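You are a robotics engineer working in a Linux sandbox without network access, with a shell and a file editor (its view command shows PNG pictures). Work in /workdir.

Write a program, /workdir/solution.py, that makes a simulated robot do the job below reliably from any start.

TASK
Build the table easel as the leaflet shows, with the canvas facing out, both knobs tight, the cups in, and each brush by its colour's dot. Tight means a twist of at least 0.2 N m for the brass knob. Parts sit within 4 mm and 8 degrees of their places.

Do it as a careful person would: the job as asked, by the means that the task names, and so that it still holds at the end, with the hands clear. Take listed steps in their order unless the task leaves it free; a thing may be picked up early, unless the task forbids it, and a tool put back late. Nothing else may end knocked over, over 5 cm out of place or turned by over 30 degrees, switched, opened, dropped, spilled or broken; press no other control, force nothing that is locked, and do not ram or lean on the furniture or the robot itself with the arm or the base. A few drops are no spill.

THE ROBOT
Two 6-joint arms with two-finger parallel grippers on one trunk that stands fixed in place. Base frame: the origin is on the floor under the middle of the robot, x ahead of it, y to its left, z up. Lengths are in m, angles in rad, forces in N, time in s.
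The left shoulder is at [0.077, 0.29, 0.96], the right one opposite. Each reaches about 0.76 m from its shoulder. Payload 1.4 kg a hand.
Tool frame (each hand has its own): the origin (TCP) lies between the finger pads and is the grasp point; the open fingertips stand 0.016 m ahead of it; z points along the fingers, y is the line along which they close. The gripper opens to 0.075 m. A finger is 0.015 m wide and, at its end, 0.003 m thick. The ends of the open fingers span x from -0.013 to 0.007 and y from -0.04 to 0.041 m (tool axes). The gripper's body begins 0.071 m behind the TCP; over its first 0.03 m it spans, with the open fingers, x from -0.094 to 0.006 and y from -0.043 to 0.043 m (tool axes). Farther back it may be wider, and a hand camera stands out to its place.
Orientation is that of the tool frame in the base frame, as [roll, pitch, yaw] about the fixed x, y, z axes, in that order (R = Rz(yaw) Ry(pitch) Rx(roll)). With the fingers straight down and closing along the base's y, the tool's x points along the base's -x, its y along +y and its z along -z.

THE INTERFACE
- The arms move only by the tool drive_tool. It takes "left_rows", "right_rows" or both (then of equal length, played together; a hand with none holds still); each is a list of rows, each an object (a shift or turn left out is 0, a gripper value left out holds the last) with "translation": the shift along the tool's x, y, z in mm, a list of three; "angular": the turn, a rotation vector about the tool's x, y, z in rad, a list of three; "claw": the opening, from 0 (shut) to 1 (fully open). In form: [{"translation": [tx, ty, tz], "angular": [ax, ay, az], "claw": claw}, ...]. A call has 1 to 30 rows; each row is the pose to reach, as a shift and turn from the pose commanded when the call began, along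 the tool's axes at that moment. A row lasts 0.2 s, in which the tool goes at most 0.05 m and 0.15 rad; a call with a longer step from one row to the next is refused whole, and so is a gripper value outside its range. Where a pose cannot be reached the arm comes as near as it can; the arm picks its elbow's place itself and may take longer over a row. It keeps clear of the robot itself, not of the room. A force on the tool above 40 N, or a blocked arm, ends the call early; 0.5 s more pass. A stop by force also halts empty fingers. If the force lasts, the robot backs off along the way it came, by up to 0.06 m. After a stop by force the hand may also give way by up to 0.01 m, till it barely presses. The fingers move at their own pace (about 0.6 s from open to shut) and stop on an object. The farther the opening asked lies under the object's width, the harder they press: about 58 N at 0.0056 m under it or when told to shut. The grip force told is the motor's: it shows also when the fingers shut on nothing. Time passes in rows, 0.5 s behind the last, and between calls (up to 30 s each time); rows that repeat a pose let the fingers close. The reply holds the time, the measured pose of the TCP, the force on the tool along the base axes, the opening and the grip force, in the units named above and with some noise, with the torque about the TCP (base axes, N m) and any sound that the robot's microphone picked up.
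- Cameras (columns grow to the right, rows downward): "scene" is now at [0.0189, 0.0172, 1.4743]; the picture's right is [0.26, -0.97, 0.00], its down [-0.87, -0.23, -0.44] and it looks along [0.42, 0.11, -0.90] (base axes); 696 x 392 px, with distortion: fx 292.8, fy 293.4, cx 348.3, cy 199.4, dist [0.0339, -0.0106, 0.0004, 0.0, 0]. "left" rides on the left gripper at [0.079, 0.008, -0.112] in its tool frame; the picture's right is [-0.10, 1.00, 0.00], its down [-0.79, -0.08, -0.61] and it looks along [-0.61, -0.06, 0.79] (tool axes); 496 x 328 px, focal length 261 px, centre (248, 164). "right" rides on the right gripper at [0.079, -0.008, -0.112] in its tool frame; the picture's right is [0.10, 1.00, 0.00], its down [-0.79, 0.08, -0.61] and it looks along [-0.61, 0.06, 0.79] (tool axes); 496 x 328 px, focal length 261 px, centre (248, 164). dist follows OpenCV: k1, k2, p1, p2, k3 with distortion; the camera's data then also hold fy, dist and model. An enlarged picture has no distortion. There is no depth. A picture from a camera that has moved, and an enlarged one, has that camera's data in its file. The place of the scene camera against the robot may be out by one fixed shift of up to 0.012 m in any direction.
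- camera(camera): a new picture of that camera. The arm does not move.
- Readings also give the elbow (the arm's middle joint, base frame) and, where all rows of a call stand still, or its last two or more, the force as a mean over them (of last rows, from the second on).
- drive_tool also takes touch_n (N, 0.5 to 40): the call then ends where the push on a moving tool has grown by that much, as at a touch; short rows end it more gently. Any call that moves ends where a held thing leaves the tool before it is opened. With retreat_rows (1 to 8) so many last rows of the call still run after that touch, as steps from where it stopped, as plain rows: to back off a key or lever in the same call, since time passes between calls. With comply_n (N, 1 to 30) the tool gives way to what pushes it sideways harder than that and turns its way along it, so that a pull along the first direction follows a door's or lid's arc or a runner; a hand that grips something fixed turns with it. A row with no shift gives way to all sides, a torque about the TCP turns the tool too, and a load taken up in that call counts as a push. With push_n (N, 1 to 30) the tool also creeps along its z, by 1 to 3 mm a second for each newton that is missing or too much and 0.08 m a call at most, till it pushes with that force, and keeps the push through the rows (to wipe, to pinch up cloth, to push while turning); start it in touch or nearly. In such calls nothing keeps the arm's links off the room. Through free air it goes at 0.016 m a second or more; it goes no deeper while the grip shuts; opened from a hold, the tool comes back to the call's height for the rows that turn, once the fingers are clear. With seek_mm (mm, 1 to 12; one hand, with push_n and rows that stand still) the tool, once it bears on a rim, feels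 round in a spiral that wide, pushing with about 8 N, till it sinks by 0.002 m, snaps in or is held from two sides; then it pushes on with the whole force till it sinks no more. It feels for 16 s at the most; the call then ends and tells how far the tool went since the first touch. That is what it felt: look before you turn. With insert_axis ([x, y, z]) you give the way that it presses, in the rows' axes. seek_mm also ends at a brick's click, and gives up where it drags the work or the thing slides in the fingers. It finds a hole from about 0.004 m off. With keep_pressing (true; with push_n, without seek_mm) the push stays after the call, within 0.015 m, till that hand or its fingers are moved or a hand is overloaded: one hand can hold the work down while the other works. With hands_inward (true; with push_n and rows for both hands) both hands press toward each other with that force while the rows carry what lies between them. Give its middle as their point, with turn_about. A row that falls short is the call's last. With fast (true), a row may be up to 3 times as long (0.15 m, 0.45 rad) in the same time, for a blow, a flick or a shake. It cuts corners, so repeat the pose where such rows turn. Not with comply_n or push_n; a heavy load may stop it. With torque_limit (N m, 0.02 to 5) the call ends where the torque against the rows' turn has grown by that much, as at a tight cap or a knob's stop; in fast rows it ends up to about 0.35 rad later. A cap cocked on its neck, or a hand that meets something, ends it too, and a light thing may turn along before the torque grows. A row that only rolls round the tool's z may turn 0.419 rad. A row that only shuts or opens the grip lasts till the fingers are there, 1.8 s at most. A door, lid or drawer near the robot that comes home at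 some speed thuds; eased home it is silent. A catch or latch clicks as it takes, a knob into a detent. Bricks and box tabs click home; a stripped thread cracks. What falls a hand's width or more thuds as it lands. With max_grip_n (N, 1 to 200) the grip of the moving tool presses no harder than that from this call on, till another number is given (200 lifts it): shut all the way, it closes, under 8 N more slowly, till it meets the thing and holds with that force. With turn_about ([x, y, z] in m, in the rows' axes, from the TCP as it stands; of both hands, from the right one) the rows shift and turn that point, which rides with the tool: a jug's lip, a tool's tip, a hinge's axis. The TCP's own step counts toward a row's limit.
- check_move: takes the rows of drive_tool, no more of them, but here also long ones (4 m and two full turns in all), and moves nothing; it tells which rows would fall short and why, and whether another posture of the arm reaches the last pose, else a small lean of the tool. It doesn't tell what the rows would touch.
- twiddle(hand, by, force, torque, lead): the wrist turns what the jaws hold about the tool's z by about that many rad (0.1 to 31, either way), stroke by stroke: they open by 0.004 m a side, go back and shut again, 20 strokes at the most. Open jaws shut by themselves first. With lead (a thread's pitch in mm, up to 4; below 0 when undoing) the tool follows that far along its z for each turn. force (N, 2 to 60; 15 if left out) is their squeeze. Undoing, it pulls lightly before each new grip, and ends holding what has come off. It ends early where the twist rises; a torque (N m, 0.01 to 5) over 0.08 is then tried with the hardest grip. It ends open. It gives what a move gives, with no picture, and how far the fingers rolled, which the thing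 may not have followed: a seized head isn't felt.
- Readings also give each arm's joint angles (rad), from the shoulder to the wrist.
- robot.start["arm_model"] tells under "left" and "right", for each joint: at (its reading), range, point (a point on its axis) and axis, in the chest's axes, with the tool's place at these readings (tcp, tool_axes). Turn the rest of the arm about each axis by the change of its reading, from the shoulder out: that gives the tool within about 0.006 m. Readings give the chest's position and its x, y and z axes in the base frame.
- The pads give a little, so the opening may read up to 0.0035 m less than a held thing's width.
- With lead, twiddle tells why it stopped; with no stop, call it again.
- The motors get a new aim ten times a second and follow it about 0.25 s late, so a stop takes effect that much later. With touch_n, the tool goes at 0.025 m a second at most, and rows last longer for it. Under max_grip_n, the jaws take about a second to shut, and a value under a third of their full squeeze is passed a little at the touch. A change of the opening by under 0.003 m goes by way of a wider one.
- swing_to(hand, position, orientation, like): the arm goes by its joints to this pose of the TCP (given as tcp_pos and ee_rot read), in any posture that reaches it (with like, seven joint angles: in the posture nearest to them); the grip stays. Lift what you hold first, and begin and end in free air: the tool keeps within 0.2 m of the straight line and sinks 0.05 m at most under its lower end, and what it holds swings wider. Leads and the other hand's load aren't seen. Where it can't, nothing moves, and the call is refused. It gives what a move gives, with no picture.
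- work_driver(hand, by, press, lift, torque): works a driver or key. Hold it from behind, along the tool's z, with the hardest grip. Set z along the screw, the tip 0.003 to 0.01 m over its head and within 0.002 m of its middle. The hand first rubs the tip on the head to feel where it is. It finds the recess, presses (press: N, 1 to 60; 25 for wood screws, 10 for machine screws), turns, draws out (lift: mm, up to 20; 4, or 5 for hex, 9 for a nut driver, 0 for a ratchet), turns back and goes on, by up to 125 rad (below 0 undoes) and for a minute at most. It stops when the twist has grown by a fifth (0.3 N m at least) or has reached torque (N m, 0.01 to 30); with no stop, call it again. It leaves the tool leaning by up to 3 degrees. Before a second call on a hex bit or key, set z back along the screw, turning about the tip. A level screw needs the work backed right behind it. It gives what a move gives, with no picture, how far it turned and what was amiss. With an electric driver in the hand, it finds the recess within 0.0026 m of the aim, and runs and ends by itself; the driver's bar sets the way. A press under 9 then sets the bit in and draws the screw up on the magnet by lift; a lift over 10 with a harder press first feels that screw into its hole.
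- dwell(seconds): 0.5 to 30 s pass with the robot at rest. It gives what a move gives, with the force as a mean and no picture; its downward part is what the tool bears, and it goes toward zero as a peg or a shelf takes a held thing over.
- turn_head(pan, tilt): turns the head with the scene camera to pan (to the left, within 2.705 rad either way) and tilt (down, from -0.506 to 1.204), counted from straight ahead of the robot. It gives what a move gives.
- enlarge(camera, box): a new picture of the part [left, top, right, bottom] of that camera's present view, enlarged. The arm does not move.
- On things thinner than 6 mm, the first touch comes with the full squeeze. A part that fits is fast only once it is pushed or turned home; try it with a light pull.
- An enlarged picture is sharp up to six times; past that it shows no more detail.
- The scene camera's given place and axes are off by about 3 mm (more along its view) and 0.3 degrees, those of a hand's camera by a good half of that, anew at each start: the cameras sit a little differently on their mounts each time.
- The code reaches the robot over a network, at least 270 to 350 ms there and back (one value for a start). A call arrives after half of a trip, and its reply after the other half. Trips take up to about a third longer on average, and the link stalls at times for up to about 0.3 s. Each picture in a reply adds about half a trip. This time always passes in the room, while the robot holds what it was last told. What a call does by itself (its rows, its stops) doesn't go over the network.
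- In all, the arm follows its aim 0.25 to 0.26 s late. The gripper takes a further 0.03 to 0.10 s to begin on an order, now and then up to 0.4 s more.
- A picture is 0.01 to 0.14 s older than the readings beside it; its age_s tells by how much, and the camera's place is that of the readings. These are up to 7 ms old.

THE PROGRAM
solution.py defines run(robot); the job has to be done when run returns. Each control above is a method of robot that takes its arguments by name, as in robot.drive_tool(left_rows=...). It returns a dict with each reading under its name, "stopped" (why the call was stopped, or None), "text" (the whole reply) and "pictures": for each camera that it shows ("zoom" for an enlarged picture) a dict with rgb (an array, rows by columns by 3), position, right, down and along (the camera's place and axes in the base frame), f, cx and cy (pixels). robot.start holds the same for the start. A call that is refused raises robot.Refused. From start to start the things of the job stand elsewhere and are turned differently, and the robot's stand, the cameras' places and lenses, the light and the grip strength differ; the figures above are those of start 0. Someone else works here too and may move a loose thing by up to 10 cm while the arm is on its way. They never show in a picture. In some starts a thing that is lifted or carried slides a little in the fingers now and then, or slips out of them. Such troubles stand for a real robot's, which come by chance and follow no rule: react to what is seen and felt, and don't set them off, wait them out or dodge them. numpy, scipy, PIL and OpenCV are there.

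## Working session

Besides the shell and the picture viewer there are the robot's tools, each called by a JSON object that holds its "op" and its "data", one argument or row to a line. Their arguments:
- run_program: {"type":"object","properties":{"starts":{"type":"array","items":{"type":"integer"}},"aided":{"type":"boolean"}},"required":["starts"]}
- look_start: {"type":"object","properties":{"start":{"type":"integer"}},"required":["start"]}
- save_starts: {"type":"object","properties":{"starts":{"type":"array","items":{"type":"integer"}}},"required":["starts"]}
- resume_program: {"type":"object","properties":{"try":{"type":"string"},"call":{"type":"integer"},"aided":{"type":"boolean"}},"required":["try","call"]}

Start 0 reads:
time_s: 0.0
left_tcp_pos: [0.3068, 0.131, 0.992]
left_ee_rot: [3.135, -0.005, -3.142]
left_force: [0.0, 0.4, -0.1]
left_torque: [0.03, 0.02, -0.01]
left_gripper_width: 0.0751
left_finger_force: 0.0
left_joint angles: [0.529, 0.255, 0.0, 1.489, 1.405, 1.574, 0.529]
left_elbow: [0.1349, 0.2559, 1.2151]
right_tcp_pos: [0.2527, -0.4748, 0.991]
right_ee_rot: [-3.129, 0.002, 3.138]
right_force: [0.6, 1.0, -1.0]
right_torque: [-0.02, 0.01, -0.02]
right_gripper_width: 0.0751
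right_finger_force: 0.1
right_joint angles: [-0.632, 0.077, 0.0, 1.702, 1.354, 1.58, -0.63]
right_elbow: [0.0931, -0.324, 1.2229]
chest position: [-0.0001, -0.0, 0.9602]
chest axes: [[1.0, 0.0004, 0.0], [-0.0004, 1.0, 0.0], [0.0, 0.0, 1.0]]
head pan, tilt: [0.26, 1.117]
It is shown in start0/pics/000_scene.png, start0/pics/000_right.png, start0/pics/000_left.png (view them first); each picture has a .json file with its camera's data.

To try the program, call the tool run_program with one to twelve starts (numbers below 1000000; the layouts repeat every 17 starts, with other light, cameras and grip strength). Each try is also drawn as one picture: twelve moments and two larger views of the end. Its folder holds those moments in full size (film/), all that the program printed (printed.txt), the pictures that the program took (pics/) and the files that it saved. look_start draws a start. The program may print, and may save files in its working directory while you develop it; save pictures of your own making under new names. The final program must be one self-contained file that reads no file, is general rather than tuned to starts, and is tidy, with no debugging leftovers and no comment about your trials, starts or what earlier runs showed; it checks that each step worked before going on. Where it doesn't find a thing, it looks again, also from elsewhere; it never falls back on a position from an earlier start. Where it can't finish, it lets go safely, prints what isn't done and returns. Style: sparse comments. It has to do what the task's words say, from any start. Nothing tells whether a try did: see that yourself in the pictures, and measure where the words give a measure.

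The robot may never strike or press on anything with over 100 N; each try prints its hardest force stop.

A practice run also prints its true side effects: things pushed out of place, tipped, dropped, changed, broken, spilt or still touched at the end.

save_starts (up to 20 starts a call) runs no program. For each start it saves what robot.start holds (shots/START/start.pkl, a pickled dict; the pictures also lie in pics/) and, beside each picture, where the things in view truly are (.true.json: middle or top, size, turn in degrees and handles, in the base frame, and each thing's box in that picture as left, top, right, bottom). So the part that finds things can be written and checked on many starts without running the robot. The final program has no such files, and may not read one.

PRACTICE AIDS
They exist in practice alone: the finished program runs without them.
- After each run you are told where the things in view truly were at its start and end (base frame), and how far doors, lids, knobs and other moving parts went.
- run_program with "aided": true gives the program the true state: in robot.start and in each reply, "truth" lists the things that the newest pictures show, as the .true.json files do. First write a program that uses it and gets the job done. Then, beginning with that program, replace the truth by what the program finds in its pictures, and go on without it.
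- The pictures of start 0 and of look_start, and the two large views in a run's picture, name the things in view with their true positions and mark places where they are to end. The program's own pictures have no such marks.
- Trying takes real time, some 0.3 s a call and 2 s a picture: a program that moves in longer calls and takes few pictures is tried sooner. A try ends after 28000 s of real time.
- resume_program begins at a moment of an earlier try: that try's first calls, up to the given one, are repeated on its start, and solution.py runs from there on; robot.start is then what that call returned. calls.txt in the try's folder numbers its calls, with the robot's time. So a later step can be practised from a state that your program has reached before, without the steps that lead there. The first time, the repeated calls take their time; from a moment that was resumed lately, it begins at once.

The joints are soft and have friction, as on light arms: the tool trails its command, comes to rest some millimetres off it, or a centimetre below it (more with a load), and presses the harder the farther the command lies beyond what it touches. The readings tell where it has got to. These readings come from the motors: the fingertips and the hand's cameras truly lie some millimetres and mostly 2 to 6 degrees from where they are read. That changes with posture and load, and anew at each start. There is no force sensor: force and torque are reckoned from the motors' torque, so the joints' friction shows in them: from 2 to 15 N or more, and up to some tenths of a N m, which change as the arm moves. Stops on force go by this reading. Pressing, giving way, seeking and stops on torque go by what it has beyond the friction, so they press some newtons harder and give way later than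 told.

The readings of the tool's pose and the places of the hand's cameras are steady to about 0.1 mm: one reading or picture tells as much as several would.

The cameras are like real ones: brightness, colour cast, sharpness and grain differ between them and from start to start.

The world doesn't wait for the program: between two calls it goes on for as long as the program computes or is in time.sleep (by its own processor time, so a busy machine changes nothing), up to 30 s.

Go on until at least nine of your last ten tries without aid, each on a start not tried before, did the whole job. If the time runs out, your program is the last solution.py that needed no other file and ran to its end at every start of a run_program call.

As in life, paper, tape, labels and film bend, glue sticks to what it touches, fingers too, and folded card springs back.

```bash
cd /workdir && ls -laR . | head -50 && cat start0/pics/*.json; nproc; free -g; python3 -c "import sys; print(sys.version)"; pip list 2>/dev/null
```

```text
.:
total 16
drwxr-xr-x  4 agent agent 4096 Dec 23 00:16 .
drwxr-xr-x 22 root  root  4096 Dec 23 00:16 ..
drwxr-xr-x  2 agent agent 4096 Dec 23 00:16 pics
drwxr-xr-x  3 agent agent 4096 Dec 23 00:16 start0

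./pics:
total 8
drwxr-xr-x 2 agent agent 4096 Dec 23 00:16 .
drwxr-xr-x 4 agent agent 4096 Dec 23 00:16 ..

./start0:
total 12
drwxr-xr-x 3 agent agent 4096 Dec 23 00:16 .
drwxr-xr-x 4 agent agent 4096 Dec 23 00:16 ..
drwxr-xr-x 2 agent agent 4096 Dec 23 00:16 pics

./start0/pics:
total 868
drwxr-xr-x 2 agent agent   4096 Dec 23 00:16 .
drwxr-xr-x 3 agent agent   4096 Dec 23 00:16 ..
-rw-r--r-- 1 agent agent    197 Jan  1  1970 000_left.json
-rw-r--r-- 1 agent agent 262794 Jan  1  1970 000_left.png
-rw-r--r-- 1 agent agent    200 Jan  1  1970 000_right.json
-rw-r--r-- 1 agent agent 209991 Jan  1  1970 000_right.png
-rw-r--r-- 1 agent agent    273 Jan  1  1970 000_scene.json
-rw-r--r-- 1 agent agent 388679 Jan  1  1970 000_scene.png
{"position": [0.229, 0.138, 1.1042], "right": [0.0955, 0.9954, 0.0097], "down": [0.7904, -0.0817, 0.6072], "along": [0.6052, -0.0504, -0.7945], "f": 261.1, "cx": 248.0, "cy": 164.0, "age_s": 0.046}{"position": [0.1735, -0.4807, 1.1027], "right": [-0.0961, 0.9953, -0.0096], "down": [0.7861, 0.0818, 0.6127], "along": [0.6106, 0.0514, -0.7903], "f": 261.1, "cx": 248.0, "cy": 164.0, "age_s": 0.031}{"position": [0.0189, 0.0172, 1.4743], "right": [0.2572, -0.9664, 0.0], "down": [-0.8685, -0.2311, -0.4386], "along": [0.4238, 0.1128, -0.8987], "f": 292.8, "cx": 348.3, "cy": 199.4, "fy": 293.4, "dist": [0.0339, -0.0106, 0.0004, 0.0, 0], "model": "radial", "age_s": 0.037}2
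               total        used        free      shared  buff/cache   available
Mem:               3           0           3           0           0           3
Swap:              0           0           0
3.13.15 (main, Aug  5 2026, 12:25:43) [GCC 15.3.0]
```

View /workdir/start0/pics/000_scene.png

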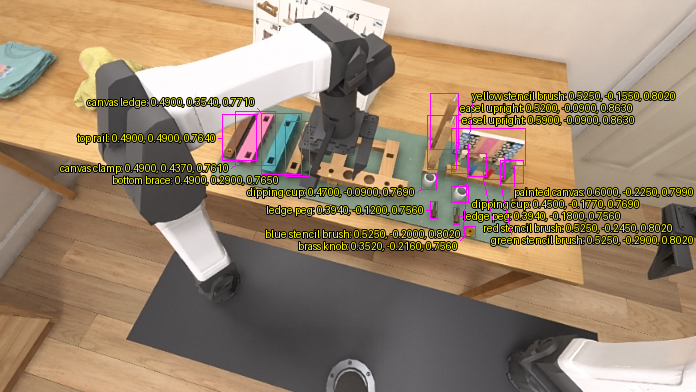

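View /workdir/start0/pics/000_right.png

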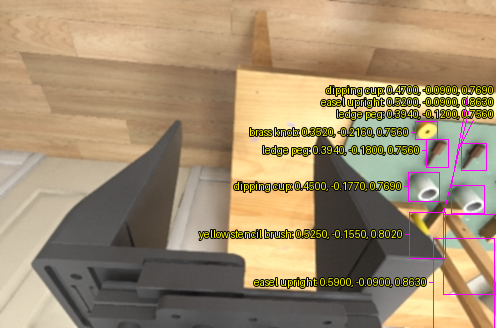

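View /workdir/start0/pics/000_left.png

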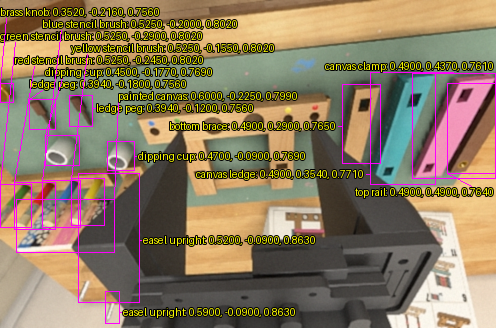

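{"op": "save_starts", "data": {
  "starts": [0,1,2,3,4,5,6,7,8,9,10,11,12,13,14,15,16]
}}

```text
shots/0: start.pkl, pics/000_scene.true.json, pics/000_right.true.json, pics/000_left.true.json
shots/1: start.pkl, pics/000_scene.true.json, pics/000_right.true.json, pics/000_left.true.json
shots/2: start.pkl, pics/000_scene.true.json, pics/000_right.true.json, pics/000_left.true.json
shots/3: start.pkl, pics/000_scene.true.json, pics/000_right.true.json, pics/000_left.true.json
shots/4: start.pkl, pics/000_scene.true.json, pics/000_right.true.json, pics/000_left.true.json
shots/5: start.pkl, pics/000_scene.true.json, pics/000_right.true.json, pics/000_left.true.json
shots/6: start.pkl, pics/000_scene.true.json, pics/000_right.true.json, pics/000_left.true.json
shots/7: start.pkl, pics/000_scene.true.json, pics/000_right.true.json, pics/000_left.true.json
shots/8: start.pkl, pics/000_scene.true.json, pics/000_right.true.json, pics/000_left.true.json
shots/9: start.pkl, pics/000_scene.true.json, pics/000_right.true.json, pics/000_left.true.json
shots/10: start.pkl, pics/000_scene.true.json, pics/000_right.true.json, pics/000_left.true.json
shots/11: start.pkl, pics/000_scene.true.json, pics/000_right.true.json, pics/000_left.true.json
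shots/12: start.pkl, pics/000_scene.true.json, pics/000_right.true.json, pics/000_left.true.json
shots/13: start.pkl, pics/000_scene.true.json, pics/000_right.true.json, pics/000_left.true.json
shots/14: start.pkl, pics/000_scene.true.json, pics/000_right.true.json, pics/000_left.true.json
shots/15: start.pkl, pics/000_scene.true.json, pics/000_right.true.json, pics/000_left.true.json
shots/16: start.pkl, pics/000_scene.true.json, pics/000_right.true.json, pics/000_left.true.json
```

```bash
cd /workdir && ls -R shots | head -40; python3 -c "
import numpy, scipy, cv2, PIL; print(numpy.__version__, scipy.__version__, cv2.__version__, PIL.__version__)"; python3 -c "import matplotlib; print(matplotlib.__version__)"; which gcc g++ cc; python3 -c "help('modules')" 2>/dev/null | tr -s ' \n' ' ' | head -c 5000
```

```text
shots:
0
1
10
11
12
13
14
15
16
2
3
4
5
6
7
8
9

shots/0:
pics
start.pkl

shots/0/pics:
000_left.json
000_left.png
000_left.true.json
000_right.json
000_right.png
000_right.true.json
000_scene.json
000_scene.png
000_scene.true.json

shots/1:
pics
start.pkl

shots/1/pics:
000_left.json
2.3.5 1.16.1 4.12.0 12.3.0
 Please wait a moment while I gather a list of all available modules... OpenGL _stat fcntl readline PIL _statistics filecmp reprlib __future__ _string fileinput resource __hello__ _strptime fnmatch rlcompleter __phello__ _struct fractions robot_link _abc _suggestions fsspec runpy _aix_support _symtable ftplib sched _android_support _sysconfig functools scipy _apple_support _sysconfigdata__linux_x86_64-linux-gnu gc secrets _ast _testbuffer genericpath select _asyncio _testcapi getopt selectors _bisect _testclinic getpass shelve _blake2 _testclinic_limited gettext shlex _bz2 _testexternalinspection glfw shutil _codecs _testimportmultiple glob signal _codecs_cn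 _testinternalcapi graphlib site _codecs_hk _testlimitedcapi grp smtplib _codecs_iso2022 _testmultiphase gzip socket _codecs_jp _testsinglephase hashlib socketserver _codecs_kr _thread heapq sqlite3 _codecs_tw _threading_local hmac sre_compile _collections _tokenize html sre_constants _collections_abc _tracemalloc http sre_parse _colorize _typing idlelib ssl _compat_pickle _uuid imaplib stat _compression _warnings importlib statistics _contextvars _weakref importlib_resources string _csv _weakrefset inspect stringprep _ctypes _xxtestfuzz io struct _ctypes_test _zoneinfo ipaddress subprocess _curses abc itertools symtable _curses_panel absl json sys _datetime antigravity keyword sysconfig _dbm argparse linecache syslog _decimal array locale tabnanny _elementtree ast logging tarfile _functools asyncio lzma tempfile _gdbm atexit mailbox termios _hashlib base64 marshal test _heapq bdb math textwrap _imp binascii mimetypes this _interpchannels bisect mmap threading _interpqueues builtins modulefinder time _interpreters bz2 mujoco timeit _io cProfile multiprocessing tkinter _ios_support calendar netrc token _json cmath ntpath tokenize _locale cmd nturl2path tomllib _lsprof code numbers trace _lzma codecs numpy traceback _markupbase codeop opcode tracemalloc _md5 collections operator tty _multibytecodec colorsys optparse turtle _multiprocessing compileall os turtledemo _opcode concurrent pathlib types _opcode_metadata configparser pdb typing _operator contextlib pickle typing_extensions _osx_support contextvars pickletools unicodedata _pickle copy pkgutil unittest _posixshmem copyreg platform urllib _posixsubprocess csv plistlib uuid _py_abc ctypes poplib venv _pydatetime curses posix warnings _pydecimal cv2 posixpath wave _pyio dataclasses pprint weakref _pylong datetime profile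 webbrowser _pyrepl dbm pstats wsgiref _queue decimal pty xml _random difflib pwd xmlrpc _sha1 dis py_compile xxlimited _sha2 doctest pyclbr xxlimited_35 _sha3 email pydoc xxsubtype _signal encodings pydoc_data zipapp _sitebuiltins ensurepip pyexpat zipfile _socket enum queue zipimport _sqlite3 errno quopri zipp _sre etils random zlib _ssl faulthandler re zoneinfo Enter any module name to get more help. Or, type "modules spam" to search for modules whose name or summary contain the string "spam". Traceback (most recent call last):
  File "<string>", line 1, in <module>
    import matplotlib; print(matplotlib.__version__)
    ^^^^^^^^^^^^^^^^^
ModuleNotFoundError: No module named 'matplotlib'
which: no gcc in (/usr/local/sbin:/usr/local/bin:/usr/sbin:/usr/bin:/sbin:/bin)
which: no g++ in (/usr/local/sbin:/usr/local/bin:/usr/sbin:/usr/bin:/sbin:/bin)
which: no cc in (/usr/local/sbin:/usr/local/bin:/usr/sbin:/usr/bin:/sbin:/bin)
```

```bash
cd /workdir && cat shots/0/pics/000_scene.true.json; echo; python3 -c "
import pickle
d=pickle.load(open('shots/0/start.pkl','rb'))
for k,v in d.items():
    if k!='pictures': print(k, v)
for k,v in d['pictures'].items(): print(k, {a:(b if a!='rgb' else b.shape) for a,b in v.items()})
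"
```

```text
{"time_s": 0.0, "things": [{"name": "easel upright", "centre": [0.59, -0.09, 0.863], "size": [0.02, 0.014, 0.228], "yaw": -90.0, "tilt": 0, "foot_top_z": [0.749, 0.977], "box": [430, 93, 458, 149]}, {"name": "ledge peg", "centre": [0.394, -0.12, 0.756], "size": [0.014, 0.014, 0.048], "yaw": -90.0, "tilt": 90, "foot_top_z": [0.749, 0.763], "box": [430, 201, 437, 218]}, {"name": "easel upright", "centre": [0.52, -0.09, 0.863], "size": [0.02, 0.014, 0.228], "yaw": -90.0, "tilt": 0, "foot_top_z": [0.749, 0.977], "box": [427, 115, 456, 169]}, {"name": "ledge peg", "centre": [0.394, -0.18, 0.756], "size": [0.014, 0.014, 0.048], "yaw": -90.0, "tilt": 90, "foot_top_z": [0.749, 0.763], "box": [453, 207, 459, 224]}, {"name": "bottom brace", "centre": [0.49, 0.29, 0.765], "size": [0.19, 0.032, 0.012], "yaw": 0.0, "tilt": 0, "foot_top_z": [0.759, 0.771], "box": [285, 121, 309, 176]}, {"name": "canvas ledge", "centre": [0.49, 0.354, 0.771], "size": [0.21, 0.044, 0.024], "yaw": 0.0, "tilt": 0, "foot_top_z": [0.759, 0.783], "box": [261, 113, 301, 174]}, {"name": "canvas clamp", "centre": [0.49, 0.437, 0.761], "size": [0.184, 0.046, 0.019], "yaw": -180.0, "tilt": 0, "foot_top_z": [0.752, 0.771], "box": [235, 111, 275, 165]}, {"name": "top rail", "centre": [0.49, 0.49, 0.764], "size": [0.18, 0.028, 0.01], "yaw": 0.0, "tilt": 0, "foot_top_z": [0.759, 0.769], "box": [222, 114, 256, 160]}, {"name": "painted canvas", "centre": [0.6, -0.225, 0.799], "size": [0.16, 0.013, 0.1], "yaw": -90.0, "tilt": 0, "foot_top_z": [0.749, 0.849], "box": [451, 128, 525, 165]}, {"name": "dipping cup", "centre": [0.47, -0.09, 0.769], "size": [0.03, 0.03, 0.04], "yaw": 51.0, "tilt": 0, "foot_top_z": [0.749, 0.789], "box": [421, 173, 436, 189]}, {"name": "dipping cup", "centre": [0.45, -0.177, 0.769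], "size": [0.03, 0.03, 0.04], "yaw": -90.0, "tilt": 0, "foot_top_z": [0.749, 0.789], "box": [451, 186, 468, 202]}, {"name": "red stencil brush", "centre": [0.525, -0.245, 0.802], "size": [0.016, 0.016, 0.106], "yaw": -90.0, "tilt": 0, "foot_top_z": [0.749, 0.855], "box": [483, 157, 504, 179]}, {"name": "yellow stencil brush", "centre": [0.525, -0.155, 0.802], "size": [0.016, 0.016, 0.106], "yaw": -90.0, "tilt": 0, "foot_top_z": [0.749, 0.855], "box": [451, 149, 468, 173]}, {"name": "green stencil brush", "centre": [0.525, -0.29, 0.802], "size": [0.016, 0.016, 0.106], "yaw": -90.0, "tilt": 0, "foot_top_z": [0.749, 0.855], "box": [500, 160, 523, 183]}, {"name": "blue stencil brush", "centre": [0.525, -0.2, 0.802], "size": [0.016, 0.016, 0.106], "yaw": -90.0, "tilt": 0, "foot_top_z": [0.749, 0.855], "box": [467, 153, 486, 176]}, {"name": "brass knob", "centre": [0.352, -0.216, 0.756], "size": [0.026, 0.026, 0.014], "yaw": 163.0, "tilt": 0, "foot_top_z": [0.749, 0.763], "box": [464, 226, 475, 237]}]}
stopped None
text time_s: 0.0
left_tcp_pos: [0.3068, 0.131, 0.992]
left_ee_rot: [3.135, -0.005, -3.142]
left_force: [0.0, 0.4, -0.1]
left_torque: [0.03, 0.02, -0.01]
left_gripper_width: 0.0751
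left_finger_force: 0.0
left_joint angles: [0.529, 0.255, 0.0, 1.489, 1.405, 1.574, 0.529]
left_elbow: [0.1349, 0.2559, 1.2151]
right_tcp_pos: [0.2527, -0.4748, 0.991]
right_ee_rot: [-3.129, 0.002, 3.138]
right_force: [0.6, 1.0, -1.0]
right_torque: [-0.02, 0.01, -0.02]
right_gripper_width: 0.0751
right_finger_force: 0.1
right_joint angles: [-0.632, 0.077, 0.0, 1.702, 1.354, 1.58, -0.63]
right_elbow: [0.0931, -0.324, 1.2229]
chest position: [-0.0001, -0.0, 0.9602]
chest axes: [[1.0, 0.0004, 0.0], [-0.0004, 1.0, 0.0], [0.0, 0.0, 1.0]]
head pan, tilt: [0.26, 1.117]
time_s 0.0
left_tcp_pos [0.3068, 0.131, 0.992]
left_ee_rot [3.135, -0.005, -3.142]
left_force [0.0, 0.4, -0.1]
left_torque [0.03, 0.02, -0.01]
left_gripper_width 0.0751
left_finger_force 0.0
left_joint angles [0.529, 0.255, 0.0, 1.489, 1.405, 1.574, 0.529]
left_elbow [0.1349, 0.2559, 1.2151]
right_tcp_pos [0.2527, -0.4748, 0.991]
right_ee_rot [-3.129, 0.002, 3.138]
right_force [0.6, 1.0, -1.0]
right_torque [-0.02, 0.01, -0.02]
right_gripper_width 0.0751
right_finger_force 0.1
right_joint angles [-0.632, 0.077, 0.0, 1.702, 1.354, 1.58, -0.63]
right_elbow [0.0931, -0.324, 1.2229]
chest position [-0.0001, -0.0, 0.9602]
chest axes [[1.0, 0.0004, 0.0], [-0.0004, 1.0, 0.0], [0.0, 0.0, 1.0]]
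head pan, tilt [0.26, 1.117]
arm_model {'left': {'at': [0.52849, 0.25534, 0.0, 1.48894, 1.40569, 1.57499, 0.52866], 'range': [[-2.58309, 3.01942], [-1.53589, 2.05949], [0.0, 0.0], [0.03491, 3.05433], [-1.53589, 1.53589], [0.03491, 3.10669], [-2.05949, 2.05949]], 'point': [[0.06, 0.3, -0.0409], [0.0773, 0.2899, 0.0], [0.0773, 0.2899, 0.0], [0.1348, 0.2563, 0.2554], [0.3522, 0.1294, 0.2723], [0.3858, 0.1098, 0.198], [0.3515, 0.13, 0.163]], 'axis': [[0.0, 0.0, -1.0], [0.5043, 0.8636, 0.0], [0.0, 0.0, 0.0], [0.5043, 0.8636, 0.0], [0.5043, 0.8636, 0.0], [0.8635, -0.5042, -0.0082], [0.0049, -0.0078, 1.0]], 'slides': [False, False, False, False, False, False, False], 'tcp': [0.3068, 0.131, 0.0322], 'tool_axes': [[-1.0, -0.0001, 0.0049], [-0.0001, 1.0, 0.0078], [-0.0049, 0.0078, -1.0]]}, 'right': {'at': [-0.63233, 0.07714, 0.0, 1.70205, 1.3542, 1.57952, -0.62937], 'range': [[-2.58309, 3.01942], [-1.53589, 2.05949], [0.0, 0.0], [0.03491, 3.05433], [-1.53589, 1.53589], [0.03491, 3.10669], [-2.05949, 2.05949]], 'point': [[0.06, -0.3, -0.0409], [0.0761, -0.3118, 0.0], [0.0761, -0.3118, 0.0], [0.0925, -0.3238, 0.2632], [0.2959, -0.4728, 0.2713], [0.3283, -0.4966, 0.1976], [0.2964, -0.4736, 0.162]], 'axis': [[0.0, 0.0, 1.0], [0.5911, 0.8066, 0.0], [0.0, 0.0, 0.0], [0.5911, 0.8066, 0.0], [0.5911, 0.8066, 0.0], [-0.8066, 0.591, -0.0084], [0.0016, -0.012, -0.9999]], 'slides': [False, False, False, False, False, False, False], 'tcp': [0.2527, -0.4751, 0.0309], 'tool_axes': [[-1.0, 0.0031, -0.0016], [0.0031, 0.9999, -0.012], [0.0016, -0.012, -0.9999]]}}
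scene {'position': array([0.0189, 0.0172, 1.4743]), 'right': array([ 0.2572, -0.9664,  0.    ]), 'down': array([-0.8685, -0.2311, -0.4386]), 'along': array([ 0.4238,  0.1128, -0.8987]), 'f': 292.8, 'cx': 348.3, 'cy': 199.4, 'fy': 293.4, 'dist': array([ 0.0339, -0.0106,  0.0004,  0.    ,  0.    ]), 'model': 'radial', 'age_s': 0.037, 'rgb': (392, 696, 3)}
right {'position': array([ 0.1735, -0.4807,  1.1027]), 'right': array([-0.0961,  0.9953, -0.0096]), 'down': array([0.7861, 0.0818, 0.6127]), 'along': array([ 0.6106,  0.0514, -0.7903]), 'f': 261.1, 'cx': 248.0, 'cy': 164.0, 'age_s': 0.031, 'rgb': (328, 496, 3)}
left {'position': array([0.229 , 0.138 , 1.1042]), 'right': array([0.0955, 0.9954, 0.0097]), 'down': array([ 0.7904, -0.0817,  0.6072]), 'along': array([ 0.6052, -0.0504, -0.7945]), 'f': 261.1, 'cx': 248.0, 'cy': 164.0, 'age_s': 0.046, 'rgb': (328, 496, 3)}
```

```bash
cd /workdir && mkdir -p tmp && python3 -c "
from PIL import Image
for j,ids in enumerate([range(0,6),range(6,12),range(12,17)]):
    W=Image.new('RGB',(696*2,392*3))
    for k,i in enumerate(ids):
        W.paste(Image.open(f'shots/{i}/pics/000_scene.png'),(696*(k%2),392*(k//2)))
    W.save(f'tmp/m{j}.png')
"
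```

```text
(no output)
```

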